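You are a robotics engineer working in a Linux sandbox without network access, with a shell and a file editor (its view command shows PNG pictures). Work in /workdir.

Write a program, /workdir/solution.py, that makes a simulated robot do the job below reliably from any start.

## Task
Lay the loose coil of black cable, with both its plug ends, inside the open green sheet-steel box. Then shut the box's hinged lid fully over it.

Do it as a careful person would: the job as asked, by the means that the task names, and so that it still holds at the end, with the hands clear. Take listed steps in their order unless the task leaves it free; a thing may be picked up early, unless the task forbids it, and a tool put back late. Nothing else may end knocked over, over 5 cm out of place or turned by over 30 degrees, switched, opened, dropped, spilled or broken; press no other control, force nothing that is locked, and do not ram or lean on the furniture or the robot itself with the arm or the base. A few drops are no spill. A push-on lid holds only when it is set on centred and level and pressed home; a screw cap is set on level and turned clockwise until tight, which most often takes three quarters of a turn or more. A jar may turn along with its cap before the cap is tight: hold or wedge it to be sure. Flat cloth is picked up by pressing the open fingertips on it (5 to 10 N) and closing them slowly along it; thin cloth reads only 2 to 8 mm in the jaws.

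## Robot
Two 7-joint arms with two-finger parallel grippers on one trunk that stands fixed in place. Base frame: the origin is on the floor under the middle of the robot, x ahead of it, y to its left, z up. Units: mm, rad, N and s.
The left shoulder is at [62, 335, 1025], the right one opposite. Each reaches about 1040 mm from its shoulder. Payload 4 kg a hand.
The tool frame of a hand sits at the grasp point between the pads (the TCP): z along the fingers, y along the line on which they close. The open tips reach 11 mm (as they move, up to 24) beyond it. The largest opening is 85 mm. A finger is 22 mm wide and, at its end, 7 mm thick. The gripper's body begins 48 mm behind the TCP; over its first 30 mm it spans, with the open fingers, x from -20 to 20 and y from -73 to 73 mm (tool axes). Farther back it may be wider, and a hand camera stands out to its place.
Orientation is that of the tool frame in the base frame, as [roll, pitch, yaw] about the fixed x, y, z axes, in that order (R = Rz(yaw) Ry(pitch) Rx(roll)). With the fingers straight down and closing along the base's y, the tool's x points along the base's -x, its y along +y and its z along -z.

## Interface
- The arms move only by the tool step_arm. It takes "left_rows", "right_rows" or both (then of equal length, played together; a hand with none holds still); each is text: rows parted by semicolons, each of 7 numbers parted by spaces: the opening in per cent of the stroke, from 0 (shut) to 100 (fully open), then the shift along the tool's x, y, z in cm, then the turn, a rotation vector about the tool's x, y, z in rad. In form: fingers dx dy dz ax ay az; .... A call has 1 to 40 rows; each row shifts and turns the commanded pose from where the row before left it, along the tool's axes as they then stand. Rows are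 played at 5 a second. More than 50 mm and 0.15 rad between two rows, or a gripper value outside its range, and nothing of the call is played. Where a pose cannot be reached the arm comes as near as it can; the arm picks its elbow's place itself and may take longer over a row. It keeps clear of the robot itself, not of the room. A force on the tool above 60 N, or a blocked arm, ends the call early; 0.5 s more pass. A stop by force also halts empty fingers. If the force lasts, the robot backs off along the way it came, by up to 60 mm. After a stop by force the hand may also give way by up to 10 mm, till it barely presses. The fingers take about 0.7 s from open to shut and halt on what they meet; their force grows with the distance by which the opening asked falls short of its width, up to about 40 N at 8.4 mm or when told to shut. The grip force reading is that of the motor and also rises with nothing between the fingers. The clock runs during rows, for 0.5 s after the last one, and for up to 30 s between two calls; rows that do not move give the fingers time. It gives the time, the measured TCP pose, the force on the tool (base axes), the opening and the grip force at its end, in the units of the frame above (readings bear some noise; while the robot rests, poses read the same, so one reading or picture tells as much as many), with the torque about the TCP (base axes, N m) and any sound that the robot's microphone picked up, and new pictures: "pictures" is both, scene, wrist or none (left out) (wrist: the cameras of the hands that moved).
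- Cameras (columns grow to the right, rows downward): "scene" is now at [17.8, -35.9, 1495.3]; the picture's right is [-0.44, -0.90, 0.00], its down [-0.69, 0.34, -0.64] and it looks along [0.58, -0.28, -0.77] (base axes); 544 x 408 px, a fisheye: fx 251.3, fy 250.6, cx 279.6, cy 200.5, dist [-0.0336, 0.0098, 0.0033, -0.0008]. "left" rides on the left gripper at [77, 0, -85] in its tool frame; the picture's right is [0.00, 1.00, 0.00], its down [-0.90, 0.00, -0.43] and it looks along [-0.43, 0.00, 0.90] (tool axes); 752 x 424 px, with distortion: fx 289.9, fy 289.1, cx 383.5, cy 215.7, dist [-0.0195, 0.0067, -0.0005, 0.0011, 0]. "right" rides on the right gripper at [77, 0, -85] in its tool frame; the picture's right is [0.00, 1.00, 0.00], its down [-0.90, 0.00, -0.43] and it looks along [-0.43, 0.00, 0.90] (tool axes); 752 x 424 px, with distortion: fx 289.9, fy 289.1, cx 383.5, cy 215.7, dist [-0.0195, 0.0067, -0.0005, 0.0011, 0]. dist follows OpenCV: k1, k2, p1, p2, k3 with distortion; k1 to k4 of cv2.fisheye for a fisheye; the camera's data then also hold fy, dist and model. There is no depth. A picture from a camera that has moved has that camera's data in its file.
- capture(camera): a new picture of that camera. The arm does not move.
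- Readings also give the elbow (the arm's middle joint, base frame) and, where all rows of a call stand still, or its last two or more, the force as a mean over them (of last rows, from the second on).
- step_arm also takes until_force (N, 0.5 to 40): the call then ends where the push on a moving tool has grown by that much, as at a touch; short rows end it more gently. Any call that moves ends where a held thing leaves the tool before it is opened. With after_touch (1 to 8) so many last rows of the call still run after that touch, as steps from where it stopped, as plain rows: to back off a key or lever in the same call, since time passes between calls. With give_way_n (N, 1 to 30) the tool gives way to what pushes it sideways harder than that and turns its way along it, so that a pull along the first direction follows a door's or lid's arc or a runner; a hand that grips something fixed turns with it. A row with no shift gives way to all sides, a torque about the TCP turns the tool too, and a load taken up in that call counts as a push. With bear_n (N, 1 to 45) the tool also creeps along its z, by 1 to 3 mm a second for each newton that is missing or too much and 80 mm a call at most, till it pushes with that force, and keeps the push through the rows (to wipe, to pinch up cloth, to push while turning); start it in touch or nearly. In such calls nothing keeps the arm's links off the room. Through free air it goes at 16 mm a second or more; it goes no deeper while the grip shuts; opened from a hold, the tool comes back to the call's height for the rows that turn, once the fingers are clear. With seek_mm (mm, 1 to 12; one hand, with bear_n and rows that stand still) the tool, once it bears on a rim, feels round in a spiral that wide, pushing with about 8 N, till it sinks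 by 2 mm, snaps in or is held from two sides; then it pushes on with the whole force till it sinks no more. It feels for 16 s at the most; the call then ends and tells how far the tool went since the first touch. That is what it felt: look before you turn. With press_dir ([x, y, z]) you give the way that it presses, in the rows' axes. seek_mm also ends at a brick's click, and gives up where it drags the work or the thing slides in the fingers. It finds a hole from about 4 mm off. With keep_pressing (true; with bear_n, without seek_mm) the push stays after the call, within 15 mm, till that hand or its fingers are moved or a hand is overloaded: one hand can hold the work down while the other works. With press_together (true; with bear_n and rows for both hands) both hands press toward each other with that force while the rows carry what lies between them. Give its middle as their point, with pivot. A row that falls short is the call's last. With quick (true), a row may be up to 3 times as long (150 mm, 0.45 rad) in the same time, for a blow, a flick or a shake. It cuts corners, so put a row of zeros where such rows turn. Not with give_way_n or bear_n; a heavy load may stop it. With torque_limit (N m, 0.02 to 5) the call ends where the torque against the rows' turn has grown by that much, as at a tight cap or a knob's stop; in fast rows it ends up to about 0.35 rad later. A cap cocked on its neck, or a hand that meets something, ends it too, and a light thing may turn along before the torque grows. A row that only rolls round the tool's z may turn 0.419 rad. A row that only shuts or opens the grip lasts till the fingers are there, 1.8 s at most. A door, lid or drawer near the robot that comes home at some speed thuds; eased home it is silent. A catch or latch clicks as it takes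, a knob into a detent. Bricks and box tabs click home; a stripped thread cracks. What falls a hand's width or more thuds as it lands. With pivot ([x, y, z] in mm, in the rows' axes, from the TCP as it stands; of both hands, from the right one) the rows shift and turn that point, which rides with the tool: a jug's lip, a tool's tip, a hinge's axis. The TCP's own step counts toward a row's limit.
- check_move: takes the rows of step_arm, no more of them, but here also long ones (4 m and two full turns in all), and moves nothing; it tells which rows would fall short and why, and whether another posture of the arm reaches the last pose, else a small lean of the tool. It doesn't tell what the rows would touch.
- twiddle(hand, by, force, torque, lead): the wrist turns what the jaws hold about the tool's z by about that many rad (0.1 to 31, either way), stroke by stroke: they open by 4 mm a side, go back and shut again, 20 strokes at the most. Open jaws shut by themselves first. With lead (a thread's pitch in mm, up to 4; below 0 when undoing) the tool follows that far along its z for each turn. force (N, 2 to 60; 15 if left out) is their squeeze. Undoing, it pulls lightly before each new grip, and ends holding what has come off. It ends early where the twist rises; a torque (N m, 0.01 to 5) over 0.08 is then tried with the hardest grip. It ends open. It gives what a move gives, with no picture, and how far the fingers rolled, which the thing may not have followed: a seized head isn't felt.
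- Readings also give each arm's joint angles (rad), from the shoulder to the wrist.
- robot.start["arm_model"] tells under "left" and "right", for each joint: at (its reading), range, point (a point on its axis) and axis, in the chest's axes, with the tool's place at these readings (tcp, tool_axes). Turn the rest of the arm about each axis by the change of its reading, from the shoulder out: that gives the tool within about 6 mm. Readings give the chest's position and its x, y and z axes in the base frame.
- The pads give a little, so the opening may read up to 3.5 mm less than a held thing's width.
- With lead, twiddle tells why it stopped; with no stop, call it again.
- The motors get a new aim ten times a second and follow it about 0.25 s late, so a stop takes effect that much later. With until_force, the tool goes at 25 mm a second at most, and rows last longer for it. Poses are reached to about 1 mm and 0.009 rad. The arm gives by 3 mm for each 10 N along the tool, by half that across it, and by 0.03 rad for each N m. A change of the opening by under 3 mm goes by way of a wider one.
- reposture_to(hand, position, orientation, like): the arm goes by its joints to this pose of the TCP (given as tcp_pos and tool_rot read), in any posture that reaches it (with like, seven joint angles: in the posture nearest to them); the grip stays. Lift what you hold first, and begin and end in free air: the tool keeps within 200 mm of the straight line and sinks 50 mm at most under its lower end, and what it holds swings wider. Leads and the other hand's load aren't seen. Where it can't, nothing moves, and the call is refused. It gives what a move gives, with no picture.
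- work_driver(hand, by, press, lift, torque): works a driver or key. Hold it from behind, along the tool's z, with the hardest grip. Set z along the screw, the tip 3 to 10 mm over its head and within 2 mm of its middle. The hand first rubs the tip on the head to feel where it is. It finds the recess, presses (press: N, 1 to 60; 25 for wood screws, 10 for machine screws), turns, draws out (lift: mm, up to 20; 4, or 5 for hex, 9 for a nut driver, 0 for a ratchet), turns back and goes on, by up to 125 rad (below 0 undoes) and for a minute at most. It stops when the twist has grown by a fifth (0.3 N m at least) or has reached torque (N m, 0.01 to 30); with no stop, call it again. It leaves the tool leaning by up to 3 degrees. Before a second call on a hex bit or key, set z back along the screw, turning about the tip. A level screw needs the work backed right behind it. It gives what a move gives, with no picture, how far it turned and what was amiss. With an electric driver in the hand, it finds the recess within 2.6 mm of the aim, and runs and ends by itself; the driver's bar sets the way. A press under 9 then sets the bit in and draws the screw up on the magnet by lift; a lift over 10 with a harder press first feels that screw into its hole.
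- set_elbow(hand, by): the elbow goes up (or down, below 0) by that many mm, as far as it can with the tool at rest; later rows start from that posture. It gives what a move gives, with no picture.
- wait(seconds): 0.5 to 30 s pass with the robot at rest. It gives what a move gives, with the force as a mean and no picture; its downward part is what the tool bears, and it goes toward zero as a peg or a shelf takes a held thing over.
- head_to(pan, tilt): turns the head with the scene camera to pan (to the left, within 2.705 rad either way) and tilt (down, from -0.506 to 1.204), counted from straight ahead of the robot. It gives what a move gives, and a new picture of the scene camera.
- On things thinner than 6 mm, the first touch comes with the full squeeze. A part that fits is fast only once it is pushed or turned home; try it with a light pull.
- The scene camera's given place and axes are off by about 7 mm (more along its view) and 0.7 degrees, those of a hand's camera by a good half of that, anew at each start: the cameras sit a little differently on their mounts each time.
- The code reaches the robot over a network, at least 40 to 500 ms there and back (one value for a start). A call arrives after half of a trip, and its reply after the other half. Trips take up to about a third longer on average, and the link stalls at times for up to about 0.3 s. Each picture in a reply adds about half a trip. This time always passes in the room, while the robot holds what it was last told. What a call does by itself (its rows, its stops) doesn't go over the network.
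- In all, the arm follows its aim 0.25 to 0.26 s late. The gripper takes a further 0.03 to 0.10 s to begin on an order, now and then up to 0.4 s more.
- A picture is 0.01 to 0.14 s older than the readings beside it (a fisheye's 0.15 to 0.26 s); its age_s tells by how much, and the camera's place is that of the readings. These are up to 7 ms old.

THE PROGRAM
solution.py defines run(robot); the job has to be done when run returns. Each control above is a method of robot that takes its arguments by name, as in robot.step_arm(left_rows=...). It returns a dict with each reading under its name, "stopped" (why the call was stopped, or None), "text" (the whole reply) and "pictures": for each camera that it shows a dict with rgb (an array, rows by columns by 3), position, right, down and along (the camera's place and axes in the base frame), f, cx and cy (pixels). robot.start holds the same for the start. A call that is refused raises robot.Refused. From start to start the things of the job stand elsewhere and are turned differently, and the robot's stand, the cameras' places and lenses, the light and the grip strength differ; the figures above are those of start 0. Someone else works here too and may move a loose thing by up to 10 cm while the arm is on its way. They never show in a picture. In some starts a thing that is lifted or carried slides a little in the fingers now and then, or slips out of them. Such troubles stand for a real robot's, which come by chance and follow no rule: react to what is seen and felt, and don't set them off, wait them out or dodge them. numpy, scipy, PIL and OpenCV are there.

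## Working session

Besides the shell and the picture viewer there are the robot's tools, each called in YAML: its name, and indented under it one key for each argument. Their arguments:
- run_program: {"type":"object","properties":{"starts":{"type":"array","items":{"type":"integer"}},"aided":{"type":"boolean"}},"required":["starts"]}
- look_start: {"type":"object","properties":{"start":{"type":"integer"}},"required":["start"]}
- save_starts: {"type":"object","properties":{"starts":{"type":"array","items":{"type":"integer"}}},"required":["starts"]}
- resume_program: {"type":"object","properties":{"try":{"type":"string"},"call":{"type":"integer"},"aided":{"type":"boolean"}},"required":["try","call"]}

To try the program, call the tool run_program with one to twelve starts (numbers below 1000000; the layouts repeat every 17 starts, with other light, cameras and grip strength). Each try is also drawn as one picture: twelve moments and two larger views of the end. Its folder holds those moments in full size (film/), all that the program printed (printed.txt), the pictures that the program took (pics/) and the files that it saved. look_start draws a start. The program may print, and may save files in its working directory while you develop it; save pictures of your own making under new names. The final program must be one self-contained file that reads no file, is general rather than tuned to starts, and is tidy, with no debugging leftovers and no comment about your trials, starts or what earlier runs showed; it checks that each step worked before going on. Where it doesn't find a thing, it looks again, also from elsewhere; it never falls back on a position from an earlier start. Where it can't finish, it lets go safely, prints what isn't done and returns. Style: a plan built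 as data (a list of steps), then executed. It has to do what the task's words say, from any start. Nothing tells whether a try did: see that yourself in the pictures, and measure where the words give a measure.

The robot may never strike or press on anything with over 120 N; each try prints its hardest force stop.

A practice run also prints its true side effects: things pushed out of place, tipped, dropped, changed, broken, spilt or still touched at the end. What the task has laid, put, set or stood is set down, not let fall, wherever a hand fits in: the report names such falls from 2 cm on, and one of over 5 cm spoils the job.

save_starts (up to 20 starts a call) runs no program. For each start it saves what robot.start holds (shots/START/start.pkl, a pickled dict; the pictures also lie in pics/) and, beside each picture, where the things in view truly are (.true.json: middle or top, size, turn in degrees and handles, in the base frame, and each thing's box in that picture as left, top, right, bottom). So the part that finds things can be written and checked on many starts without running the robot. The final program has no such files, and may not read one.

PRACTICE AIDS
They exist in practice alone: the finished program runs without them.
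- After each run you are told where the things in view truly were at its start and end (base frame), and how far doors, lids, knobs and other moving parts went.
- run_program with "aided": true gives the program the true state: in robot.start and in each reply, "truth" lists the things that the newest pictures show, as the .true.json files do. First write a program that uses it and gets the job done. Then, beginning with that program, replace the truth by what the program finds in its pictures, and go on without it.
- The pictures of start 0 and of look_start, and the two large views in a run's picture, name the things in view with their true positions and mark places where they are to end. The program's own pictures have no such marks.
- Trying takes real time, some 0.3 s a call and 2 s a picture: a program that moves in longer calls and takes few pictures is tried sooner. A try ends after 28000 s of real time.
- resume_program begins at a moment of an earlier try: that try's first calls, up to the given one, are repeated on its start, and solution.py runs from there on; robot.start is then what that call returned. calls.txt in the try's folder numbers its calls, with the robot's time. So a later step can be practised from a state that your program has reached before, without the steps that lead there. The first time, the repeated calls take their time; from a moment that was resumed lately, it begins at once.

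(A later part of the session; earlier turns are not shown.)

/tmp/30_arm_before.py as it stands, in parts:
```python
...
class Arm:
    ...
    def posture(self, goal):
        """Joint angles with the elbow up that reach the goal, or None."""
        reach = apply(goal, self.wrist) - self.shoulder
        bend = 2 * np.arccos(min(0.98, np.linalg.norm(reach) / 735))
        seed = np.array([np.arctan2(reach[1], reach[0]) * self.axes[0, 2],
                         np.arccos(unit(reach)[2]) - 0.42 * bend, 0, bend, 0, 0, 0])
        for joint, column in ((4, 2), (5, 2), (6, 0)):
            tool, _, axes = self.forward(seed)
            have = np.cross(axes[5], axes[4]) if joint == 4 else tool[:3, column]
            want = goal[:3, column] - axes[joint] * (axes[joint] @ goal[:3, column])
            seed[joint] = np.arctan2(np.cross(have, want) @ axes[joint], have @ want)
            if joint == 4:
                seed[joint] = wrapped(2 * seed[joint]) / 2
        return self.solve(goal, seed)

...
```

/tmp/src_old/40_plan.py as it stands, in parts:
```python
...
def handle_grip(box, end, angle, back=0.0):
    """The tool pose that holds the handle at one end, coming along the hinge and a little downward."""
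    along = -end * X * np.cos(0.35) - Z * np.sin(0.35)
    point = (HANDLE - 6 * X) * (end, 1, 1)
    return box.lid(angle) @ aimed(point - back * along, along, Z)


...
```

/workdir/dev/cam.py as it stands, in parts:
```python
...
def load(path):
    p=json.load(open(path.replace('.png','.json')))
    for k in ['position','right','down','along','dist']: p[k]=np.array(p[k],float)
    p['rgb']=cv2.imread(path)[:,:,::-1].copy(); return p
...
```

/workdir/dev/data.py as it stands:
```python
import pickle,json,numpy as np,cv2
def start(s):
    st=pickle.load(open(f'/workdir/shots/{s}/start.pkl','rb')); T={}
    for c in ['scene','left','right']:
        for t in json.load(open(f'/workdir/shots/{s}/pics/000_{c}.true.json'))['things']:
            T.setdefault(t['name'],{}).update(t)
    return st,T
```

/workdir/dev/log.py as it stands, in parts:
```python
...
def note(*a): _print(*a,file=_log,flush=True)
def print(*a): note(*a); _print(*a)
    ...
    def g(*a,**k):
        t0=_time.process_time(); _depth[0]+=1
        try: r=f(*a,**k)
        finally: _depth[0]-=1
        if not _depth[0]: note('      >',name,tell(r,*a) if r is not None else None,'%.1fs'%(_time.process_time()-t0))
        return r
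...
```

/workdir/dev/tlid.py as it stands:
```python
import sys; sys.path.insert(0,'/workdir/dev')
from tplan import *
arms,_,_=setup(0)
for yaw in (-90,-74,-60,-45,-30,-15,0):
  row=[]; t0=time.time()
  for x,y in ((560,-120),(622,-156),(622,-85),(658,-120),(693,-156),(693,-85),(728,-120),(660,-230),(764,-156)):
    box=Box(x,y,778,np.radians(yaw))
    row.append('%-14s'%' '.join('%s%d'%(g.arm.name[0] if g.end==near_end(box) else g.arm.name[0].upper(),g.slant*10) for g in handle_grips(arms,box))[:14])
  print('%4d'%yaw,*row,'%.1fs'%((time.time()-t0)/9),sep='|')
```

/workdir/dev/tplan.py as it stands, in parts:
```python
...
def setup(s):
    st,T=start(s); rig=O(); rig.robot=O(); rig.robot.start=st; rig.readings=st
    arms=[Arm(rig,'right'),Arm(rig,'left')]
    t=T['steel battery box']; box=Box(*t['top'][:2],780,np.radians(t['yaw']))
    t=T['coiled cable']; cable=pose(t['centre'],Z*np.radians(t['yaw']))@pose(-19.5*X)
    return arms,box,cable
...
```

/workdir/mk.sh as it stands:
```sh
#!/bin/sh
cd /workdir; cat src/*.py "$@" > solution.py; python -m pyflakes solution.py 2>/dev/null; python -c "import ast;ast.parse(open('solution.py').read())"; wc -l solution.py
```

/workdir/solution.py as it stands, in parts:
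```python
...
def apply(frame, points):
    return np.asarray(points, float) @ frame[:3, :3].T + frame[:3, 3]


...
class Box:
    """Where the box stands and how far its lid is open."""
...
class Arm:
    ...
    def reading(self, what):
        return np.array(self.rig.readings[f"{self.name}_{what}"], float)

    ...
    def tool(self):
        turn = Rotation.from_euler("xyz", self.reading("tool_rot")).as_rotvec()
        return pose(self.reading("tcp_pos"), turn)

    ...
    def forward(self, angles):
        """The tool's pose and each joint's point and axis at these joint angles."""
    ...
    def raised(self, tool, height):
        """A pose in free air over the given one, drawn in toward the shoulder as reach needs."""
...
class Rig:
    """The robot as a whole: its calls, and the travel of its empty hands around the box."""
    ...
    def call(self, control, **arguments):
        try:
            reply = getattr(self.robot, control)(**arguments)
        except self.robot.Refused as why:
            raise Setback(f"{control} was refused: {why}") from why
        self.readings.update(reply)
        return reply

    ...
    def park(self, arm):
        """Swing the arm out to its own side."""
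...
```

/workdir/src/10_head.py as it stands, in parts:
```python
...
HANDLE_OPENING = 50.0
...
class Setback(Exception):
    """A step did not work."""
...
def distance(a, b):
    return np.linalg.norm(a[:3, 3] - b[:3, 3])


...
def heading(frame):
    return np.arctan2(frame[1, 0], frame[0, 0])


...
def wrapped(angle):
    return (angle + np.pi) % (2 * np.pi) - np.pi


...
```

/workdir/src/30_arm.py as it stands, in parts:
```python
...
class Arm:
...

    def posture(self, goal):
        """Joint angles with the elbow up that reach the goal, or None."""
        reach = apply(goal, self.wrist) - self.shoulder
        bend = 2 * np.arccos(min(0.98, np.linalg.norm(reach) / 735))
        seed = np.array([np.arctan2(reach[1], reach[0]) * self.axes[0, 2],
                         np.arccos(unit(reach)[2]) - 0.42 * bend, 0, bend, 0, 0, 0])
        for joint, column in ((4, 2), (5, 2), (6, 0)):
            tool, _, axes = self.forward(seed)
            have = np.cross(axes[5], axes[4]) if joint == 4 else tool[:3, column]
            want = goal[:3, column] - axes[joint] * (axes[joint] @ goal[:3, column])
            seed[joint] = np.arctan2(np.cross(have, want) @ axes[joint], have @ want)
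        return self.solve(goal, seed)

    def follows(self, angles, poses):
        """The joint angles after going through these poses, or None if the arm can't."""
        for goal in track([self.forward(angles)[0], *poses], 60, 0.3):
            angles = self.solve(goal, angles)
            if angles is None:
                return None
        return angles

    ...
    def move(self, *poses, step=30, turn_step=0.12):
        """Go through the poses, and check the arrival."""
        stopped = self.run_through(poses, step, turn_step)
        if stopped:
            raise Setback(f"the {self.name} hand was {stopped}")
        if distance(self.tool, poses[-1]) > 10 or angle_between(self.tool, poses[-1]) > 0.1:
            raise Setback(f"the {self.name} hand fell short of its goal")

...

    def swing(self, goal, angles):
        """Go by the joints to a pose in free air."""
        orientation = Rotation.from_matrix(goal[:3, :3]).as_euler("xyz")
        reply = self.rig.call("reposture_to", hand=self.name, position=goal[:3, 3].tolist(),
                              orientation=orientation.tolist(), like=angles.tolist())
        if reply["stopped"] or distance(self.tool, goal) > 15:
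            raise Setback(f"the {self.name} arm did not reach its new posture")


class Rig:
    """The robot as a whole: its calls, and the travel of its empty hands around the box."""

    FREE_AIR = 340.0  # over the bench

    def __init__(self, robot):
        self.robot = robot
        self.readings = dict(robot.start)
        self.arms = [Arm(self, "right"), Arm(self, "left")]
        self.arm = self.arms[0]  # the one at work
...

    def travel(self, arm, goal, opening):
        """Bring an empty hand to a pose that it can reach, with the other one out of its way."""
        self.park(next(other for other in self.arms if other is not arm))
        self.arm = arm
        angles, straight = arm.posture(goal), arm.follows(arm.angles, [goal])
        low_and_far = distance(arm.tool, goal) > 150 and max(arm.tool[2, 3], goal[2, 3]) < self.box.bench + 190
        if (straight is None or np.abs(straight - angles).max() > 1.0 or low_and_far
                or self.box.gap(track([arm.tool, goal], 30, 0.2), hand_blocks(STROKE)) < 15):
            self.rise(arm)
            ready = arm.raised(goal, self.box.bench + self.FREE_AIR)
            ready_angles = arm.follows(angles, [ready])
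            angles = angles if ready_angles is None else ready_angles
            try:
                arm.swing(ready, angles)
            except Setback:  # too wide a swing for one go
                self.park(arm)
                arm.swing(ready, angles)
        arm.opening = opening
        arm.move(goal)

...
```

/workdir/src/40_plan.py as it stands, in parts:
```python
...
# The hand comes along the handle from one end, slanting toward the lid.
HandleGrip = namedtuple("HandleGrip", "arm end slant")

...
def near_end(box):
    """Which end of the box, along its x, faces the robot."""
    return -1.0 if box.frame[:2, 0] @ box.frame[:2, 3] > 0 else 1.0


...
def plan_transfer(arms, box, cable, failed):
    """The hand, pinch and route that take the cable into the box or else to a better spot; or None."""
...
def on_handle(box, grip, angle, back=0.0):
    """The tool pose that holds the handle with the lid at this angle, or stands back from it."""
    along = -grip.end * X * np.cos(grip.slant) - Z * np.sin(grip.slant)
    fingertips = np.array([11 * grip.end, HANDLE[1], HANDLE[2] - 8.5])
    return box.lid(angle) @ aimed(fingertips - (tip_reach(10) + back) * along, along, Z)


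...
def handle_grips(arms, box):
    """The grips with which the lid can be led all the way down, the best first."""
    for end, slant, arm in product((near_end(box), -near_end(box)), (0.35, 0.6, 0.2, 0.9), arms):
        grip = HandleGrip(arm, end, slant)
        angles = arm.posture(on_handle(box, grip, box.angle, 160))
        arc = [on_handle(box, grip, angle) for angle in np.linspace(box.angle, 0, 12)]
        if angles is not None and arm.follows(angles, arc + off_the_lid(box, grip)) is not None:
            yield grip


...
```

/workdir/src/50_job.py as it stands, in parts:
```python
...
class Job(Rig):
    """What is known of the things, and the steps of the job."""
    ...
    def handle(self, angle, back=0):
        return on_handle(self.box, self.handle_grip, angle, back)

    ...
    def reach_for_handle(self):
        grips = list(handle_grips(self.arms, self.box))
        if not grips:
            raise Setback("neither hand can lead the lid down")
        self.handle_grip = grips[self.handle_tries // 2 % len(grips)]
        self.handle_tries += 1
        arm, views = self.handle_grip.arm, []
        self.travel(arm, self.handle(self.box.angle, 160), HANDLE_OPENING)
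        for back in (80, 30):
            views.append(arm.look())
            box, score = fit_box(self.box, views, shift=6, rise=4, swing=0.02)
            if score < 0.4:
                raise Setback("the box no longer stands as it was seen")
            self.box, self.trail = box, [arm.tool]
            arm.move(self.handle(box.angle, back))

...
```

```bash
cd /workdir && cat > dev/tpost.py <<'E'
import sys; sys.path.insert(0,'/workdir/dev')
from tplan import *
for s in (7,13,16):
    arms,box,cable=setup(s)
    p=plan_transfer(arms,box,cable,[]); a=p.arm.posture(p.hover)
    print(s,p.arm.name,a,p.arm.follows(a,[q@p.hold for q in [*p.route.way,p.route.goal]]),np.degrees([heading(p.hover),heading(p.route.goal@p.hold)]))
E
OMP_NUM_THREADS=1 python dev/tpost.py; cp src/30_arm.py /tmp/30_arm_after.py; cp /tmp/30_arm_before.py src/30_arm.py; OMP_NUM_THREADS=1 python dev/tpost.py;  grep -h "pinch_cable r\|set_cable_down r" runs/013_start13/log.txt runs/013_start16/log.txt | cut -c1-130
```

```text
7 right [ 0.89  1.16 -0.39  0.45 -2.79 -1.55 -0.22] [ 0.05  1.1  -0.79  1.07 -2.41 -1.23  0.02] [-132. -135.]
13 right [ 0.66  0.72 -0.38  1.42 -2.86 -1.05 -0.31] [ 0.18  1.18 -0.75  0.82 -2.43 -1.33  0.07] [-135. -135.]
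16 right [ 1.02  0.65  0.37  1.53  2.88 -1.01  0.05] [ 0.71  1.05  0.76  1.13  2.45 -1.21  0.8 ] [-144. -135.]
7 right [ 0.97  1.14  0.    0.47 -0.    1.54 -0.13] [ 0.85  1.04  0.87  1.22 -0.78  1.21 -2.33] [  48. -135.]
13 right [ 0.88  0.68 -0.    1.43  0.    1.03 -0.09] [ 0.53  1.22  0.78  0.67 -0.73  1.43 -2.43] [  45. -135.]
16 right [ 0.79  0.64 -0.    1.51  0.    0.99 -0.16] [ 0.57  1.1   0.74  0.98 -0.68  1.28 -2.31] [  36. -135.]
 12   41.6 pinch_cable r [399.5, 81.5, 826.4] w36.6 F[0.1, 0.3, -0.1] q[ 0.6  0.8 -0.5  1.5  0.5  1.  -0.4]  
 18   58.4 pinch_cable r [469.3, 48.4, 825.7] w36.0 F[-0.4, -1.1, -0.5] q[ 0.8  0.8  0.2  1.4 -0.1  1.  -2.8]  
 20   62.4 pinch_cable r [467.9, 49.9, 803.0] w36.0 F[0.4, -0.3, -0.2] q[ 0.8  0.8  0.2  1.4 -0.2  0.9 -2.8] stopped in row 8 (rig
 21   63.2 pinch_cable r [467.6, 49.7, 805.1] w36.0 F[0.2, 0.7, -0.3] q[ 0.8  0.8  0.2  1.4 -0.2  0.9 -2.8]  
 22   64.9 pinch_cable r [467.5, 49.7, 805.2] w13.4 F[-0.3, 1.1, 0.6] q[ 0.8  0.8  0.2  1.4 -0.2  0.9 -2.8]  
 26   78.8 set_cable_down r [639.9, -30.7, 901.7] w12.9 F[0.5, 0.1, -0.4] q[ 0.6  0.9  0.3  0.8 -0.2  1.4 -2.7]  
 27   87.0 set_cable_down r [671.9, -64.0, 809.3] w12.9 F[0.0, -0.1, -0.1] q[ 0.5  1.1  0.2  0.9 -0.2  1.2 -2.6] stopped in row 38
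 28   87.8 set_cable_down r [671.5, -62.7, 809.9] w12.9 F[-0.4, 0.1, 0.4] q[ 0.5  1.1  0.2  0.9 -0.2  1.2 -2.6]  
 29   89.5 set_cable_down r [671.5, -62.7, 810.0] w31.4 F[-0.3, 0.8, 0.5] q[ 0.5  1.1  0.2  0.9 -0.2  1.2 -2.6]  
 30   90.9 set_cable_down r [672.3, -62.7, 905.9] w31.4 F[0.0, 0.5, -0.3] q[ 0.5  1.   0.2  0.7 -0.2  1.4 -2.7]  
 11   43.2 pinch_cable r [420.7, 37.2, 829.4] w36.0 F[0.5, 0.1, -0.1] q[ 0.5  0.8 -0.5  1.5  0.4  0.9 -0.5]  
 13   47.8 pinch_cable r [419.1, 36.9, 803.2] w36.0 F[0.1, 0.0, 1.1] q[ 0.5  0.8 -0.5  1.6  0.4  0.9 -0.5] stopped in row 9 (right
 14   48.7 pinch_cable r [419.0, 36.9, 805.3] w36.0 F[-0.7, 0.7, 0.2] q[ 0.5  0.8 -0.5  1.6  0.4  0.9 -0.5]  
 15   50.6 pinch_cable r [419.0, 36.9, 805.2] w14.0 F[-0.1, 0.1, -0.4] q[ 0.5  0.8 -0.5  1.6  0.4  0.9 -0.5]  
 19   71.0 set_cable_down r [682.8, -140.3, 898.5] w14.0 F[-0.8, 0.3, -0.9] q[ 0.4  1.   0.3  0.8 -0.2  1.4 -2.5]  
 20   76.7 set_cable_down r [683.1, -139.1, 810.6] w14.5 F[0.0, 0.6, 0.1] q[ 0.4  1.1  0.3  0.9 -0.2  1.2 -2.5] stopped in row 25 
 21   77.5 set_cable_down r [683.4, -139.5, 810.6] w14.5 F[-0.2, -0.7, 0.0] q[ 0.4  1.1  0.3  0.9 -0.2  1.2 -2.5]  
 22   79.2 set_cable_down r [683.6, -140.2, 810.7] w31.8 F[0.8, -0.2, -0.1] q[ 0.4  1.1  0.3  0.9 -0.2  1.2 -2.5]  
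 23   80.7 set_cable_down r [683.6, -138.7, 906.5] w31.8 F[-0.7, 0.7, -0.7] q[ 0.4  1.   0.3  0.7 -0.2  1.5 -2.6]  
```

```bash
cd /workdir && cp /tmp/30_arm_before.py src/30_arm.py && python - <<'E'
def sub(f,a,b):
    s=open(f).read(); assert s.count(a)==1,(f,a,s.count(a)); open(f,'w').write(s.replace(a,b))
A='src/30_arm.py'; P='src/40_plan.py'; J='src/50_job.py'
sub(A,'''    def posture(self, goal):
        """Joint angles with the elbow up that reach the goal, or None."""''','''    def posture(self, goal, flipped=False):
        """Joint angles with the elbow up that reach the goal, or None; flipped, the forearm is rolled over."""''')
sub(A,'seed[joint] = wrapped(2 * seed[joint]) / 2','seed[joint] = wrapped(wrapped(2 * seed[joint]) / 2 + np.pi * flipped)')
sub(A,'def travel(self, arm, goal, opening):','def travel(self, arm, goal, opening, flipped=False):')
sub(A,'angles, straight = arm.posture(goal), arm','angles, straight = arm.posture(goal, flipped), arm')
sub(P,'"arm end slant")','"arm end slant flipped")')
sub(P,'''    for end, slant, arm in product((near_end(box), -near_end(box)), (0.35, 0.6, 0.2, 0.9), arms):
        grip = HandleGrip(arm, end, slant)
        angles = arm.posture(on_handle(box, grip, box.angle, 160))
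''','''    ends, slants = (near_end(box), -near_end(box)), (0.35, 0.2, 0.6, 0.9)
    for end, slant, flipped, arm in product(ends, slants, (False, True), arms):
        grip = HandleGrip(arm, end, slant, flipped)
        angles = arm.posture(on_handle(box, grip, box.angle, 160), flipped)
''')
sub(J,'grips[self.handle_tries // 2 % len(grips)]','grips[self.handle_tries % len(grips)]')
sub(J,'self.handle(self.box.angle, 160), HANDLE_OPENING)','self.handle(self.box.angle, 160), HANDLE_OPENING, self.handle_grip.flipped)')
E
sed -i "s/'%s%d'%(g.arm.name\[0\] if g.end==near_end(box) else g.arm.name\[0\].upper(),g.slant\*10)/'%s%d%s'%(g.arm.name[0] if g.end==near_end(box) else g.arm.name[0].upper(),g.slant*10,'f'*g.flipped)/; s/14/17/g" dev/tlid.py; OMP_NUM_THREADS=1 python dev/tlid.py
cat > dev/force.py <<'E'
_hg=handle_grips; _init=Job.__init__
def handle_grips(arms,box):
    G=list(_hg(arms,box)); want={(693,-85):0.6,(728,-120):0.35,(622,-156):0.9}
    s=want[min(want,key=lambda k:np.hypot(*(box.values[:2]-k)))]; note('slant',s,[(g.arm.name,g.slant,g.flipped) for g in G])
    return [g for g in G if g.slant==s and g.flipped]
def _i(self,robot): _init(self,robot); self.laid=True
Job.__init__=_i
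E
./mk.sh dev/log.py dev/force.py
```

```text
 -90|l2               |                 |                 |                 |                 |                 |                 |                 |                 |0.2s
 -74|l3f l2f          |l3f l2 l2f       |l3f l2f          |l2 l2f           |                 |l2f              |                 |l2f              |                 |0.2s
 -60|l3 l3f l6 l6f    |l3 l3f l2 l2f l6 |l3 l3f l2 l2f l6f|l3 l3f l2 l2f    |l3 l3f l2 l2f    |l3 l3f l2 l2f    |l3f l2 l2f       |l3 l3f l2 l2f    |l2 l2f           |0.4s
 -45|l6 l6f           |l3 l2 l6 l6f l9 l|l3 l3f l6 l6f    |l3 l3f l2 l6 l6f |l3 l3f l2 l6 l6f |l3 l3f l2 l2f l6 |l3 l3f l2 l2f l6 |l3 l2 l6 l6f     |l3 l3f l2 l2f l6f|0.5s
 -30|l6 l9 l9f        |l3 r2f l6 l6f l9 |l3 l6 l6f l9 l9f |l3 r2 l2 l6 l6f l|l3 l2 r2f l6 l6f |l3 l2 l6 l6f l9 l|l3 l2 l6 l6f l9 l|l3 r3f l2 r2f l6 |l3 l2 l6 l6f l9 l|0.6s
 -15|l9 l9f           |r3f l6 l9 l9f    |r3f r2f l6 l9 l9f|r3f r2f l6 l9f   |r3f r2f l6 l6f l9|r3f r2f l6 l6f l9|r3 l3 r3f r2 l6 l|l2 l2f l6 l9f    |r3 l3 r3f r2 l2 r|0.7s
   0|                 |l9               |r6f l9 l9f       |r6 r6f l9 l9f    |l2 r6 r6f l9 l9f |r3 r3f r2 r2f r6 |r3 r3f r2 l2 r2f |l3 l2 r6         |r3 l3 r3f l3f r2 |0.7s
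1344 solution.py
```

resume_program:
  try: "runs/013_start12"
  call: 23
  aided: true

```text
start 12: the program ran to its end; ended at 244 s after 88 calls; force stops 0; side effects: none; picture: runs/027_start12/film.png
truly, at the start (base frame, mm): coiled cable middle [580.0, 90.0, 787.0], turned 16.0 degrees; steel battery box top [693.0, -85.0, 783.0], turned -45.0 degrees; battery box lid middle [759.0, -19.0, 927.0], turned to 105.0 degrees (shut 0.0, open 105.0)
truly, at the end (base frame, mm): coiled cable middle [704.0, -101.0, 791.0], turned -7.0 degrees; steel battery box top [693.0, -85.0, 783.0], turned -45.0 degrees; battery box lid middle [759.0, -19.0, 927.0], turned to 105.0 degrees (shut 0.0, open 105.0)
truly, parts that move: battery box lid turns from 0 (shut) to 105 (open) degrees: 105 at the start, 105 to 105 on the way, 105 at the end
Could not reach for the lid's handle: reposture_to was refused: it found no way there; nothing moved.
Could not reach for the lid's handle: reposture_to was refused: it found no way there; nothing moved.
Could not reach for the lid's handle: reposture_to was refused: it found no way there; nothing moved.
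Could not reach for the lid's handle: reposture_to was refused: it found no way there; nothing moved.
Could not reach for the lid's handle: reposture_to was refused: it found no way there; nothing moved.
Could not reach for the lid's handle: reposture_to was refused: it found no way there; nothing moved.
Could not reach for the lid's handle: reposture_to was refused: it found no way there; nothing moved.
Could not reach for the lid's handle: reposture_to was refused: it found no way there; nothing moved.
Not done: reach for the lid's handle; grip the handle; lower the lid; ease the lid home; look at the lid; see the lid shut; take the hands clear.
```

resume_program:
  try: "runs/013_start14"
  call: 32
  aided: true

```text
start 14: the program ran to its end; ended at 198 s after 27 calls; force stops 0; side effects: none; picture: runs/028_start14/film.png
truly, at the start (base frame, mm): coiled cable middle [519.0, 119.0, 787.0], turned -151.0 degrees; steel battery box top [728.0, -120.0, 783.0], turned -45.0 degrees; battery box lid middle [794.0, -54.0, 927.0], turned to 105.0 degrees (shut 0.0, open 105.0)
truly, at the end (base frame, mm): battery box lid middle [727.0, -120.0, 859.0], turned to -0.0 degrees (shut 0.0, open 105.0)
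truly, parts that move: battery box lid turns from 0 (shut) to 105 (open) degrees: 105 at the start, -0 to 105 on the way, -0 at the end; transmitter model wheel turns from 0 (shut) to 360 (open) degrees: -0 at the start, -0 to -0 on the way, -0 at the end; roll stick turns from 0 (shut) to 22 (open) degrees: -0 at the start, -0 to -0 on the way, -0 at the end; yaw stick turns from 0 (shut) to 22 (open) degrees: -0 at the start, -0 to -0 on the way, -0 at the end
19 ease_lid_home ['heard: thud']
The cable lies in the box and the lid is shut.
```

resume_program:
  try: "runs/012_start8"
  call: 29
  aided: true

```text
start 8: the program ran to its end; ended at 244 s after 88 calls; force stops 0; side effects: none; picture: runs/029_start8/film.png
truly, at the start (base frame, mm): coiled cable middle [434.0, -5.0, 787.0], turned 137.0 degrees; steel battery box top [622.0, -156.0, 783.0], turned -45.0 degrees; battery box lid middle [688.0, -89.0, 927.0], turned to 105.0 degrees (shut 0.0, open 105.0)
truly, at the end (base frame, mm): coiled cable middle [634.0, -171.0, 791.0], turned -19.0 degrees; steel battery box top [622.0, -156.0, 783.0], turned -45.0 degrees; battery box lid middle [688.0, -89.0, 927.0], turned to 105.0 degrees (shut 0.0, open 105.0)
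truly, parts that move: battery box lid turns from 0 (shut) to 105 (open) degrees: 105 at the start, 105 to 105 on the way, 105 at the end; transmitter model wheel turns from 0 (shut) to 360 (open) degrees: -0 at the start, -0 to -0 on the way, -0 at the end; roll stick turns from 0 (shut) to 22 (open) degrees: -0 at the start, -0 to -0 on the way, -0 at the end
Could not reach for the lid's handle: reposture_to was refused: it found no way there; nothing moved.
Could not reach for the lid's handle: reposture_to was refused: it found no way there; nothing moved.
Could not reach for the lid's handle: reposture_to was refused: it found no way there; nothing moved.
Could not reach for the lid's handle: reposture_to was refused: it found no way there; nothing moved.
Could not reach for the lid's handle: reposture_to was refused: it found no way there; nothing moved.
Could not reach for the lid's handle: reposture_to was refused: it found no way there; nothing moved.
Could not reach for the lid's handle: reposture_to was refused: it found no way there; nothing moved.
Could not reach for the lid's handle: reposture_to was refused: it found no way there; nothing moved.
Not done: reach for the lid's handle; grip the handle; lower the lid; ease the lid home; look at the lid; see the lid shut; take the hands clear.
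```

```bash
cd /workdir && cat > dev/probe.py <<'E'
np.set_printoptions(precision=2,suppress=True,linewidth=200)
def run(robot):
    rig=Rig(robot); rig.box=box=Box(693,-85,779,-0.785); arm=rig.arms[1]
    rig.park(rig.arms[0]); rig.park(arm); print(arm.angles)
    for slant,fl,h,like in ((0.6,True,340,0),(0.6,True,420,1),(0.5,True,340,1),(0.45,True,340,1),(0.45,False,340,1),(0.4,False,340,1)):
        goal=on_handle(box,HandleGrip(arm,-1,slant,fl),box.angle,160); ang=arm.posture(goal,fl); ready=arm.raised(goal,779+h); ra=arm.follows(ang,[ready])
        kw=dict(hand='left',position=ready[:3,3].tolist(),orientation=Rotation.from_matrix(ready[:3,:3]).as_euler('xyz').tolist())
        if like: kw['like']=ra.tolist()
        t=rig.readings['t']
        try: r=rig.call('reposture_to',**kw); print(slant,fl,h,like,'ok',arm.angles,ra,arm.tool[:3,3],arm.reading('elbow'),apply(ready,arm.wrist),round(r['t']-t))
        except Setback as e: print(slant,fl,h,like,e,ra,ready[:3,3],apply(ready,arm.wrist))
        rig.park(arm)
E
cat src/[1-4]*.py dev/probe.py > solution.py
```

```text
(no output)
```

resume_program:
  try: "runs/013_start12"
  call: 23
  aided: true

```text
start 12: the program ran to its end; ended at 80 s after 8 calls; force stops 0; side effects: none; picture: runs/030_start12/film.png
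truly, at the start (base frame, mm): coiled cable middle [580.0, 90.0, 787.0], turned 16.0 degrees; steel battery box top [693.0, -85.0, 783.0], turned -45.0 degrees; battery box lid middle [759.0, -19.0, 927.0], turned to 105.0 degrees (shut 0.0, open 105.0)
truly, at the end (base frame, mm): coiled cable middle [704.0, -101.0, 791.0], turned -7.0 degrees; steel battery box top [693.0, -85.0, 783.0], turned -45.0 degrees; battery box lid middle [759.0, -19.0, 927.0], turned to 105.0 degrees (shut 0.0, open 105.0)
truly, parts that move: battery box lid turns from 0 (shut) to 105 (open) degrees: 105 at the start, 105 to 105 on the way, 105 at the end
[-0.56  0.1  -0.07  1.45  0.01  1.59  2.64]
0.6 True 340 0 reposture_to was refused: it found no way there; nothing moved [-0.36  1.06 -0.25  1.06 -1.49  1.56  0.32] [ 734.92  187.95 1119.  ] [ 673.47  487.92 1073.95]
0.6 True 420 1 reposture_to was refused: it found no way there; nothing moved [-0.37  0.97 -0.29  1.   -1.49  1.54  0.16] [ 734.92  187.95 1199.  ] [ 673.47  487.92 1153.95]
0.5 True 340 1 reposture_to was refused: it found no way there; nothing moved [-0.34  0.94 -0.16  1.3  -1.6   1.52  0.44] [ 717.37  184.02 1119.  ] [ 626.47  477.39 1080.78]
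0.45 True 340 1 reposture_to was refused: it found no way there; nothing moved [-0.33  0.89 -0.14  1.41 -1.65  1.5   0.5 ] [ 708.78  181.4  1119.  ] [ 603.49  470.37 1084.34]
0.45 False 340 1 reposture_to was refused: it found no way there; nothing moved [-0.33  0.89 -0.14  1.4   1.5  -1.5  -2.64] [ 708.78  181.4  1119.  ] [ 603.49  470.37 1084.34]
0.4 False 340 1 reposture_to was refused: it found no way there; nothing moved [-0.32  0.84 -0.11  1.5   1.45 -1.47 -2.59] [ 700.35  178.34 1119.  ] [ 580.93  462.18 1087.99]
```

```bash
cd /workdir && python - <<'E'
import json,glob
T={}
for f in glob.glob('/workdir/shots/12/pics/*.true.json'):
    t=json.load(open(f))
    for x in (t if isinstance(t,list) else t['things']): T.setdefault(x['name'],{}).update(x)
for n,x in T.items():
    c=x.get('centre') or x.get('top')
    if c and (c[2]>830 or c[1]>300): print(n,c,x.get('size'),x.get('yaw'))
import cv2
im=cv2.imread('/workdir/runs/030_start12/film/'+sorted(__import__('os').listdir('/workdir/runs/030_start12/film'))[0]); print(im.shape, sorted(__import__('os').listdir('/workdir/runs/030_start12/film')))
E
```

```text
battery box lid [759.0, -19.0, 927.0] None None
(400, 640, 3) ['00_72s.png', '01_72s.png', '02_72s.png', '03_79s.png', '04_79s.png', '05_79s.png', '06_79s.png', '07_79s.png', '08_79s.png', '09_80s.png', '10_80s.png', '11_80s.png']
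```

View /workdir/runs/030_start12/film.png

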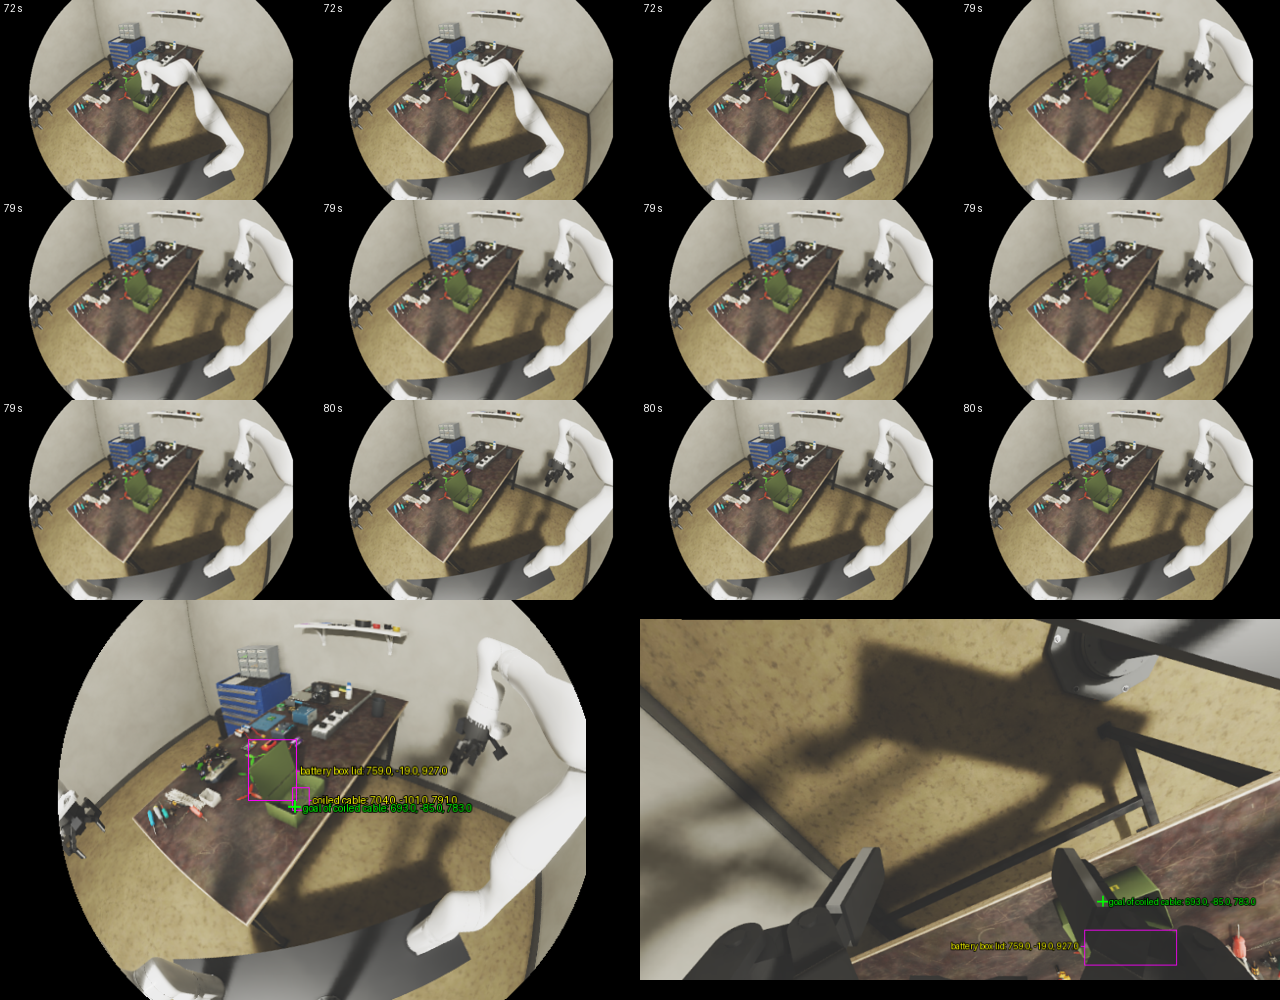

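```bash
cd /workdir && grep -h "reach_for_handle l" runs/028_start14/log.txt runs/026_start14/log.txt runs/013_start12/log.txt | cut -c1-130; cat > dev/probe.py <<'E'
np.set_printoptions(precision=2,suppress=True,linewidth=200)
def run(robot):
    rig=Rig(robot); rig.box=box=Box(693,-85,779,-0.785); arm=rig.arms[1]
    rig.park(rig.arms[0]); rig.park(arm); park=arm.angles; P=arm.tool
    def go(tag,ready,ra):
        kw=dict(hand='left',position=ready[:3,3].tolist(),orientation=Rotation.from_matrix(ready[:3,:3]).as_euler('xyz').tolist(),like=ra.tolist())
        t=rig.readings['t']
        try: r=rig.call('reposture_to',**kw); print(tag,'ok',arm.angles,ra,arm.tool[:3,3],round(r['t']-t,1),r['text'].split('\n')[0][:150]); return True
        except Setback as e: print(tag,e,ra,ready[:3,3])
    def target(slant,fl):
        goal=on_handle(box,HandleGrip(arm,-1,slant,fl),box.angle,160); ang=arm.posture(goal,fl); ready=arm.raised(goal,779+340); return ready,arm.follows(ang,[ready])
    for sl,fl in ((0.35,False),(0.35,True),(0.3,False)):
        if go((sl,fl),*target(sl,fl)): go('back',P,park)
    ready,ra=target(0.6,True)
    for t in (0.25,0.5,0.75,0.9,1):
        a=park+(ra-park)*t; go(t,arm.forward(a)[0],a)
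    go('back',P,park)
E
cat src/[1-4]*.py dev/probe.py > solution.py
```

```text
 10  133.8 reach_for_handle l [729.6, 139.4, 1117.5] w85.3 F[-0.2, -0.7, 0.1] q[-0.2  0.8 -0.1  1.5 -1.8  1.4  0.6]  
 11  135.6 reach_for_handle l [728.9, 138.7, 944.1] w50.5 F[0.4, 0.7, -0.8] q[-0.2  1.2 -0.1  1.5 -1.8  1.5  0.8]  
 13  138.6 reach_for_handle l [760.8, 70.3, 953.6] w50.5 F[-0.1, 0.2, 1.0] q[-0.1  1.2 -0.1  1.4 -1.9  1.4  0.8]  
 15  142.2 reach_for_handle l [785.3, 25.2, 957.3] w50.5 F[0.2, -0.4, 1.2] q[-0.   1.2 -0.1  1.2 -1.9  1.3  0.7]  
 10  143.4 reach_for_handle l [707.9, 126.4, 1119.8] w85.3 F[0.1, -0.7, 0.3] q[-0.1  0.7 -0.   1.7  1.2 -1.3 -2.5]  
 11  145.2 reach_for_handle l [706.9, 125.5, 952.3] w50.4 F[0.4, 0.8, 0.6] q[-0.1  1.1 -0.   1.7  1.1 -1.4 -2.1]  
 13  148.5 reach_for_handle l [749.7, 64.6, 960.3] w50.4 F[-0.2, -0.2, 0.4] q[-0.   1.1 -0.1  1.6  1.  -1.3 -2.2]  
 15  153.0 reach_for_handle l [777.9, 21.9, 961.8] w50.4 F[-0.5, 0.2, 0.6] q[ 0.   1.1 -0.1  1.4  1.  -1.2 -2.3]  
 27  101.4 reach_for_handle l [691.1, 175.1, 1116.4] w85.0 F[0.3, 1.2, 0.3] q[-0.3  0.8 -0.1  1.6  1.4 -1.4 -2.5]  
 28  103.2 reach_for_handle l [690.2, 173.5, 942.4] w50.6 F[0.4, -0.3, 0.0] q[-0.3  1.1 -0.1  1.6  1.4 -1.5 -2.2]  
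 30  107.1 reach_for_handle l [727.3, 104.1, 958.3] w50.6 F[0.3, 0.6, 1.0] q[-0.2  1.1 -0.1  1.5  1.3 -1.4 -2.3]  
 32  110.6 reach_for_handle l [751.2, 59.2, 958.7] w50.6 F[-0.2, 0.2, -0.9] q[-0.1  1.2 -0.2  1.4  1.3 -1.3 -2.3]  
```

resume_program:
  try: "runs/013_start12"
  call: 23
  aided: true

```text
start 12: the program ran to its end; ended at 176 s after 14 calls; force stops 0; side effects: none; picture: runs/031_start12/film.png
truly, at the start (base frame, mm): coiled cable middle [580.0, 90.0, 787.0], turned 16.0 degrees; steel battery box top [693.0, -85.0, 783.0], turned -45.0 degrees; battery box lid middle [759.0, -19.0, 927.0], turned to 105.0 degrees (shut 0.0, open 105.0)
truly, at the end (base frame, mm): coiled cable middle [704.0, -101.0, 791.0], turned -7.0 degrees; steel battery box top [693.0, -85.0, 783.0], turned -45.0 degrees; battery box lid middle [759.0, -19.0, 927.0], turned to 105.0 degrees (shut 0.0, open 105.0)
truly, parts that move: battery box lid turns from 0 (shut) to 105 (open) degrees: 105 at the start, 105 to 105 on the way, 105 at the end; roll stick turns from 0 (shut) to 22 (open) degrees: -0 at the start, -0 to -0 on the way, -0 at the end; pitch stick turns from 0 (shut) to 24 (open) degrees: -0.1 at the start, -0.1 to -0.1 on the way, -0.1 at the end
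(0.35, False) ok [-0.32  0.79 -0.12  1.6   1.41 -1.43 -2.54] [-0.29  0.79 -0.08  1.6   1.4  -1.45 -2.55] [ 691.7  174.7 1119.2] 18.4 t: 97.9
back ok [-0.61  0.11 -0.13  1.44  0.02  1.59  2.63] [-0.56  0.1  -0.07  1.45  0.01  1.59  2.64] [ 374.2  499.2 1141.1] 16.0 t: 113.9
(0.35, True) ok [-0.32  0.8  -0.12  1.59 -1.73  1.44  0.6 ] [-0.29  0.79 -0.08  1.6  -1.75  1.45  0.6 ] [ 691.9  175.1 1119. ] 6.7 t: 120.6
back ok [-0.54  0.1  -0.04  1.45  0.01  1.59  2.65] [-0.56  0.1  -0.07  1.45  0.01  1.59  2.64] [ 373.9  500.  1140.4] 6.6 t: 127.2
(0.3, False) ok [-0.29  0.75 -0.08  1.68  1.35 -1.41 -2.49] [-0.27  0.75 -0.06  1.68  1.34 -1.43 -2.5 ] [ 684.5  170.8 1118.8] 15.6 t: 142.8
back ok [-0.6   0.1  -0.12  1.45  0.02  1.59  2.63] [-0.56  0.1  -0.07  1.45  0.01  1.59  2.64] [ 373.6  499.5 1140.2] 15.5 t: 158.3
0.25 ok [-0.52  0.35 -0.13  1.35 -0.36  1.59  2.06] [-0.51  0.34 -0.11  1.35 -0.37  1.58  2.06] [ 482.9  390.6 1101.4] 2.5 t: 160.8
0.5 ok [-0.46  0.59 -0.17  1.25 -0.73  1.58  1.47] [-0.46  0.58 -0.16  1.25 -0.74  1.58  1.48] [ 571.8  286.  1095.7] 2.4 t: 163.2
0.75 ok [-0.42  0.83 -0.23  1.15 -1.1   1.57  0.89] [-0.41  0.82 -0.2   1.16 -1.12  1.57  0.9 ] [ 653.4  214.3 1109.1] 2.5 t: 165.7
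0.9 ok [-0.37  0.97 -0.21  1.1  -1.35  1.58  0.55] [-0.38  0.97 -0.23  1.1  -1.34  1.57  0.55] [ 702.4  191.8 1117.1] 1.7 t: 167.4
1 ok [-0.36  1.07 -0.24  1.06 -1.5   1.57  0.31] [-0.36  1.06 -0.25  1.06 -1.49  1.56  0.32] [ 735.3  188.1 1118.8] 1.5 t: 168.9
back ok [-0.6   0.11 -0.12  1.44  0.01  1.59  2.64] [-0.56  0.1  -0.07  1.45  0.01  1.59  2.64] [ 374.1  500.  1140.5] 7.5 t: 176.4
```

```bash
cd /workdir && python - <<'E'
A='src/30_arm.py'
s=open(A).read(); a=s.index('    def swing('); b=s.index('        if reply["stopped"] or distance(self.tool, goal) > 15')
s=s[:a]+'''    def swing(self, goal, angles, splits=2):
        """Go by the joints to a pose in free air; by halves, where the robot finds no way in one go."""
        orientation = Rotation.from_matrix(goal[:3, :3]).as_euler("xyz")
        try:
            reply = self.rig.call("reposture_to", hand=self.name, position=goal[:3, 3].tolist(),
                                  orientation=orientation.tolist(), like=angles.tolist())
        except Setback:
            halfway = (self.angles + angles) / 2
            via = self.forward(halfway)[0]
            stray = via[:3, 3] - (self.tool[:3, 3] + goal[:3, 3]) / 2
            if not splits or np.linalg.norm(stray) > 200 or stray[2] < -60:
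                raise
            self.swing(via, halfway, splits - 1)
            self.swing(goal, angles, splits - 1)
            return
'''+s[b:]
open(A,'w').write(s)
E
./mk.sh dev/log.py dev/force.py
```

```text
1354 solution.py
```

resume_program:
  try: "runs/013_start12"
  call: 23
  aided: true

```text
start 12: the program ran to its end; ended at 208 s after 47 calls; force stops 0; side effects: none; picture: runs/032_start12/film.png
truly, at the start (base frame, mm): coiled cable middle [580.0, 90.0, 787.0], turned 16.0 degrees; steel battery box top [693.0, -85.0, 783.0], turned -45.0 degrees; battery box lid middle [759.0, -19.0, 927.0], turned to 105.0 degrees (shut 0.0, open 105.0)
truly, at the end (base frame, mm): battery box lid middle [691.0, -89.0, 859.0], turned to -0.0 degrees (shut 0.0, open 105.0)
truly, parts that move: battery box lid turns from 0 (shut) to 105 (open) degrees: 105 at the start, -0 to 105 on the way, -0 at the end; roll stick turns from 0 (shut) to 22 (open) degrees: -0 at the start, -0 to -0 on the way, -0 at the end; pitch stick turns from 0 (shut) to 24 (open) degrees: -0.1 at the start, -0.1 to -0.1 on the way, -0.1 at the end; transmitter model wheel turns from 0 (shut) to 360 (open) degrees: -0 at the start, -0 to -0 on the way, -0 at the end; yaw stick turns from 0 (shut) to 22 (open) degrees: -0 at the start, -0 to -0 on the way, -0 at the end; front left motor turns from 0 (shut) to 360 (open) degrees: -0 at the start, -0 to -0 on the way, -0 at the end
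Could not reach for the lid's handle: reposture_to was refused: it found no way there; nothing moved.
The cable lies in the box and the lid is shut.
```

resume_program:
  try: "runs/012_start8"
  call: 29
  aided: true

```text
start 8: the program ran to its end; ended at 192 s after 47 calls; force stops 0; side effects: none; picture: runs/033_start8/film.png
truly, at the start (base frame, mm): coiled cable middle [434.0, -5.0, 787.0], turned 137.0 degrees; steel battery box top [622.0, -156.0, 783.0], turned -45.0 degrees; battery box lid middle [688.0, -89.0, 927.0], turned to 105.0 degrees (shut 0.0, open 105.0)
truly, at the end (base frame, mm): battery box lid middle [619.0, -158.0, 859.0], turned to -0.0 degrees (shut 0.0, open 105.0)
truly, parts that move: battery box lid turns from 0 (shut) to 105 (open) degrees: 105 at the start, 0 to 105 on the way, -0 at the end; transmitter model wheel turns from 0 (shut) to 360 (open) degrees: -0 at the start, -0 to -0 on the way, -0 at the end; roll stick turns from 0 (shut) to 22 (open) degrees: -0 at the start, -0 to -0 on the way, -0 at the end; yaw stick turns from 0 (shut) to 22 (open) degrees: -0 at the start, -0 to -0 on the way, -0 at the end
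Could not reach for the lid's handle: reposture_to was refused: it found no way there; nothing moved.
The cable lies in the box and the lid is shut.
```

```bash
cd /workdir && cut -c1-170 runs/032_start12/log.txt | grep -v PIC | sed -n 4,50p
```

```text
      > locate_cable score 1.04 coil 0.69 plugs 0.51 at [705.1 -99.  789.1] yaw -8 tilt 0 ERR [ 1.1  2.  -1.9] -1 1.7s
      > locate_cable score 1.04 coil 0.69 plugs 0.51 at [705.3 -99.2 789.1] yaw -8 tilt 0 ERR [ 1.3  1.8 -1.9] -1 1.7s
slant 0.6 [('left', 0.35, False), ('left', 0.35, True), ('left', 0.2, False), ('left', 0.2, True), ('left', 0.6, False), ('left', 0.6, True)]
  8   94.3 reach_for_handle r [622.1, -152.0, 1118.1] w85.3 F[0.1, -0.6, 0.0] q[ 0.3  0.6  0.2  0.9 -0.2  1.5 -2.5]  
  9   97.2 reach_for_handle r [373.5, -499.9, 1140.5] w85.3 F[0.5, -0.2, 0.6] q[-0.5  0.1  0.   1.5 -0.   1.6 -2.5]  
 10  101.4 reach_for_handle l [572.6, 287.3, 1095.7] w85.0 F[0.4, 0.1, 1.0] q[-0.4  0.6 -0.1  1.3 -0.8  1.6  1.5]  
 11  103.9 reach_for_handle l [654.5, 213.8, 1108.6] w85.0 F[-0.1, -0.2, -0.1] q[-0.4  0.8 -0.2  1.1 -1.1  1.6  0.9]  
 12  108.0 reach_for_handle l [373.4, 499.5, 1140.2] w85.0 F[-0.7, 0.4, 0.7] q[-0.5  0.1  0.   1.5 -0.   1.6  0.9]  
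 13  110.9 reach_for_handle l [574.0, 283.9, 1089.6] w85.0 F[0.6, 0.1, -0.5] q[-0.4  0.6 -0.1  1.3 -0.7  1.6  0.6]  
 14  112.8 reach_for_handle l [654.7, 210.7, 1104.2] w85.0 F[0.2, 0.5, -0.6] q[-0.4  0.8 -0.2  1.1 -1.1  1.6  0.5]  
Could not reach for the lid's handle: reposture_to was refused: it found no way there; nothing moved.
 15  116.8 find_box l [373.3, 500.3, 1140.1] w85.0 F[0.7, 0.6, -0.5] q[-0.5  0.1  0.   1.5 -0.   1.6  0.5]  
      > locate_box [723.1 -92.1 777.5] yaw -46.3 lid 105.0 ERR [30.1 -7.1 -2.5] 2.4s
 19  127.8 find_box r [686.6, -130.1, 1069.4] w85.3 F[-0.8, -0.2, -0.5] q[ 0.2  0.8 -0.3  0.7  0.1  1.5 -2.7]  
      > fit_box score 0.65 [692.5 -84.8 780.5] yaw -44.7 lid 105.0 ERR [-0.5  0.2  0.5] 0.8s
      > locate_cable score 0.96 coil 0.67 plugs 0.43 at [705.1 -99.7 790.5] yaw -8 tilt 0 ERR [ 1.1  1.3 -0.5] -1 1.9s
      > locate_cable score 0.95 coil 0.67 plugs 0.42 at [705.1 -99.7 790.5] yaw -8 tilt 0 ERR [ 1.1  1.3 -0.5] -1 1.8s
slant 0.6 [('left', 0.35, False), ('left', 0.35, True), ('left', 0.2, False), ('left', 0.2, True), ('left', 0.6, False), ('left', 0.6, True)]
 23  139.8 reach_for_handle r [619.9, -147.4, 1118.5] w85.3 F[-0.4, 0.3, -0.4] q[ 0.1  0.6 -0.3  0.9  0.1  1.5 -2.7]  
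 24  142.1 reach_for_handle r [374.6, -500.8, 1140.6] w85.3 F[0.3, -0.1, 0.2] q[-0.4  0.1  0.1  1.4 -0.   1.6 -2.7]  
 25  146.5 reach_for_handle l [734.0, 188.9, 936.8] w50.5 F[0.0, 0.6, 0.5] q[-0.4  1.4 -0.4  1.  -1.3  1.5  0.5]  
      > fit_box score 0.53 [695.6 -88.  779.1] yaw -44.2 lid 105.1 ERR [ 2.6 -3.  -0.9] 0.8s
 27  150.3 reach_for_handle l [751.3, 107.5, 947.2] w50.5 F[-0.7, 0.7, 0.2] q[-0.3  1.4 -0.5  1.  -1.3  1.3  0.6]  
      > fit_box score 0.51 [694.7 -87.5 779.6] yaw -44.4 lid 105.9 ERR [ 1.7 -2.5 -0.4] 1.5s
 29  154.2 reach_for_handle l [763.0, 61.3, 954.4] w50.5 F[0.2, 0.8, -0.5] q[-0.2  1.4 -0.5  1.  -1.4  1.3  0.6]  
 30  156.4 grip_handle l [765.7, 31.6, 958.8] w50.5 F[-0.8, -0.2, -0.2] q[-0.2  1.4 -0.5  1.  -1.4  1.3  0.5]  
 31  158.4 grip_handle l [766.3, 32.1, 959.6] w7.8 F[2.7, 2.0, 2.3] q[-0.2  1.4 -0.5  1.  -1.4  1.3  0.5]  
 32  166.0 lower_lid l [643.5, -92.4, 906.0] w7.8 F[1.0, 0.8, -1.7] q[ 0.4  0.8 -0.1  1.8 -2.4  0.4  2.5]  
 33  174.3 ease_lid_home l [639.3, -97.9, 890.0] w7.8 F[1.6, 0.3, 1.2] q[ 0.7  0.8  0.3  1.8 -2.5  0.5  2.6] stopped in row 38 (left hand): the force on the tool changed 
 34  176.1 ease_lid_home l [639.3, -98.0, 890.2] w32.3 F[-0.4, 0.8, 0.3] q[ 0.8  0.8  0.3  1.8 -2.5  0.5  2.6]  
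 35  178.6 ease_lid_home l [597.4, -53.2, 1002.2] w32.3 F[0.5, -0.4, -0.5] q[ 0.6  0.5  0.1  1.9 -2.2  0.3  2.4]  
 36  181.5 look_at_lid l [597.3, -54.7, 1120.3] w32.3 F[-0.1, 0.8, 0.3] q[ 0.6  0.3  0.1  1.7 -1.   0.3  1.1]  
 37  193.1 look_at_lid l [625.4, 0.6, 1120.0] w32.3 F[-0.6, -0.2, 0.7] q[ 0.4  0.6  0.   0.9 -0.3  1.3 -2.4]  
 38  194.3 look_at_lid l [653.4, -12.1, 1040.7] w84.7 F[-0.4, -1.5, 0.8] q[ 0.4  0.7  0.   1.  -0.3  1.1 -2.4]  
      > fit_lid [694.7 -84.9 779.6] yaw -44.2 lid 2.0 ERR [ 1.7  2.1 -0.4] 7.3s
 40  205.1 clear_hands l [625.2, 1.1, 1118.6] w84.7 F[-0.5, 0.5, -0.5] q[ 0.4  0.6  0.   0.9 -0.3  1.3 -2.4]  
 41  208.2 clear_hands l [373.7, 500.1, 1140.7] w84.7 F[-0.1, 0.1, -0.8] q[-0.5  0.1  0.1  1.5 -0.   1.6 -2.4]  
The cable lies in the box and the lid is shut.
```

```bash
cd /workdir && python - <<'E'
A='src/30_arm.py'
s=open(A).read(); a=s.index('    def swing('); b=s.index('class Rig')
s=s[:a]+'''    def swing(self, goal, angles):
        """Go by the joints to a pose in free air. If that is refused, go by rows, on a way that doesn't stray."""
        orientation = Rotation.from_matrix(goal[:3, :3]).as_euler("xyz")
        try:
            reply = self.rig.call("reposture_to", hand=self.name, position=goal[:3, 3].tolist(),
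                                  orientation=orientation.tolist(), like=angles.tolist())
        except Setback:
            way = np.array([self.forward(between)[0] for between in np.linspace(self.angles, angles, 9)])
            stray = way[:, :3, 3] - np.linspace(way[0, :3, 3], way[-1, :3, 3], 9)
            if np.linalg.norm(stray, axis=1).max() > 200 or stray[:, 2].min() < -60:
                raise
            self.move(*way[1:-1], goal)
        else:
            if reply["stopped"] or distance(self.tool, goal) > 15:
                raise Setback(f"the {self.name} arm did not reach its new posture")


'''+s[b:]
open(A,'w').write(s)
E
./mk.sh dev/log.py dev/force.py
```

```text
1352 solution.py
```

resume_program:
  try: "runs/013_start12"
  call: 23
  aided: true

```text
start 12: the program ran to its end; ended at 158 s after 28 calls; force stops 0; side effects: none; picture: runs/034_start12/film.png
truly, at the start (base frame, mm): coiled cable middle [580.0, 90.0, 787.0], turned 16.0 degrees; steel battery box top [693.0, -85.0, 783.0], turned -45.0 degrees; battery box lid middle [759.0, -19.0, 927.0], turned to 105.0 degrees (shut 0.0, open 105.0)
truly, at the end (base frame, mm): battery box lid middle [692.0, -87.0, 859.0], turned to -0.0 degrees (shut 0.0, open 105.0)
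truly, parts that move: battery box lid turns from 0 (shut) to 105 (open) degrees: 105 at the start, 0 to 105 on the way, -0 at the end; roll stick turns from 0 (shut) to 22 (open) degrees: -0 at the start, -0 to -0 on the way, -0 at the end; pitch stick turns from 0 (shut) to 24 (open) degrees: -0.1 at the start, -0.1 to -0.1 on the way, -0.1 at the end
The cable lies in the box and the lid is shut.
```

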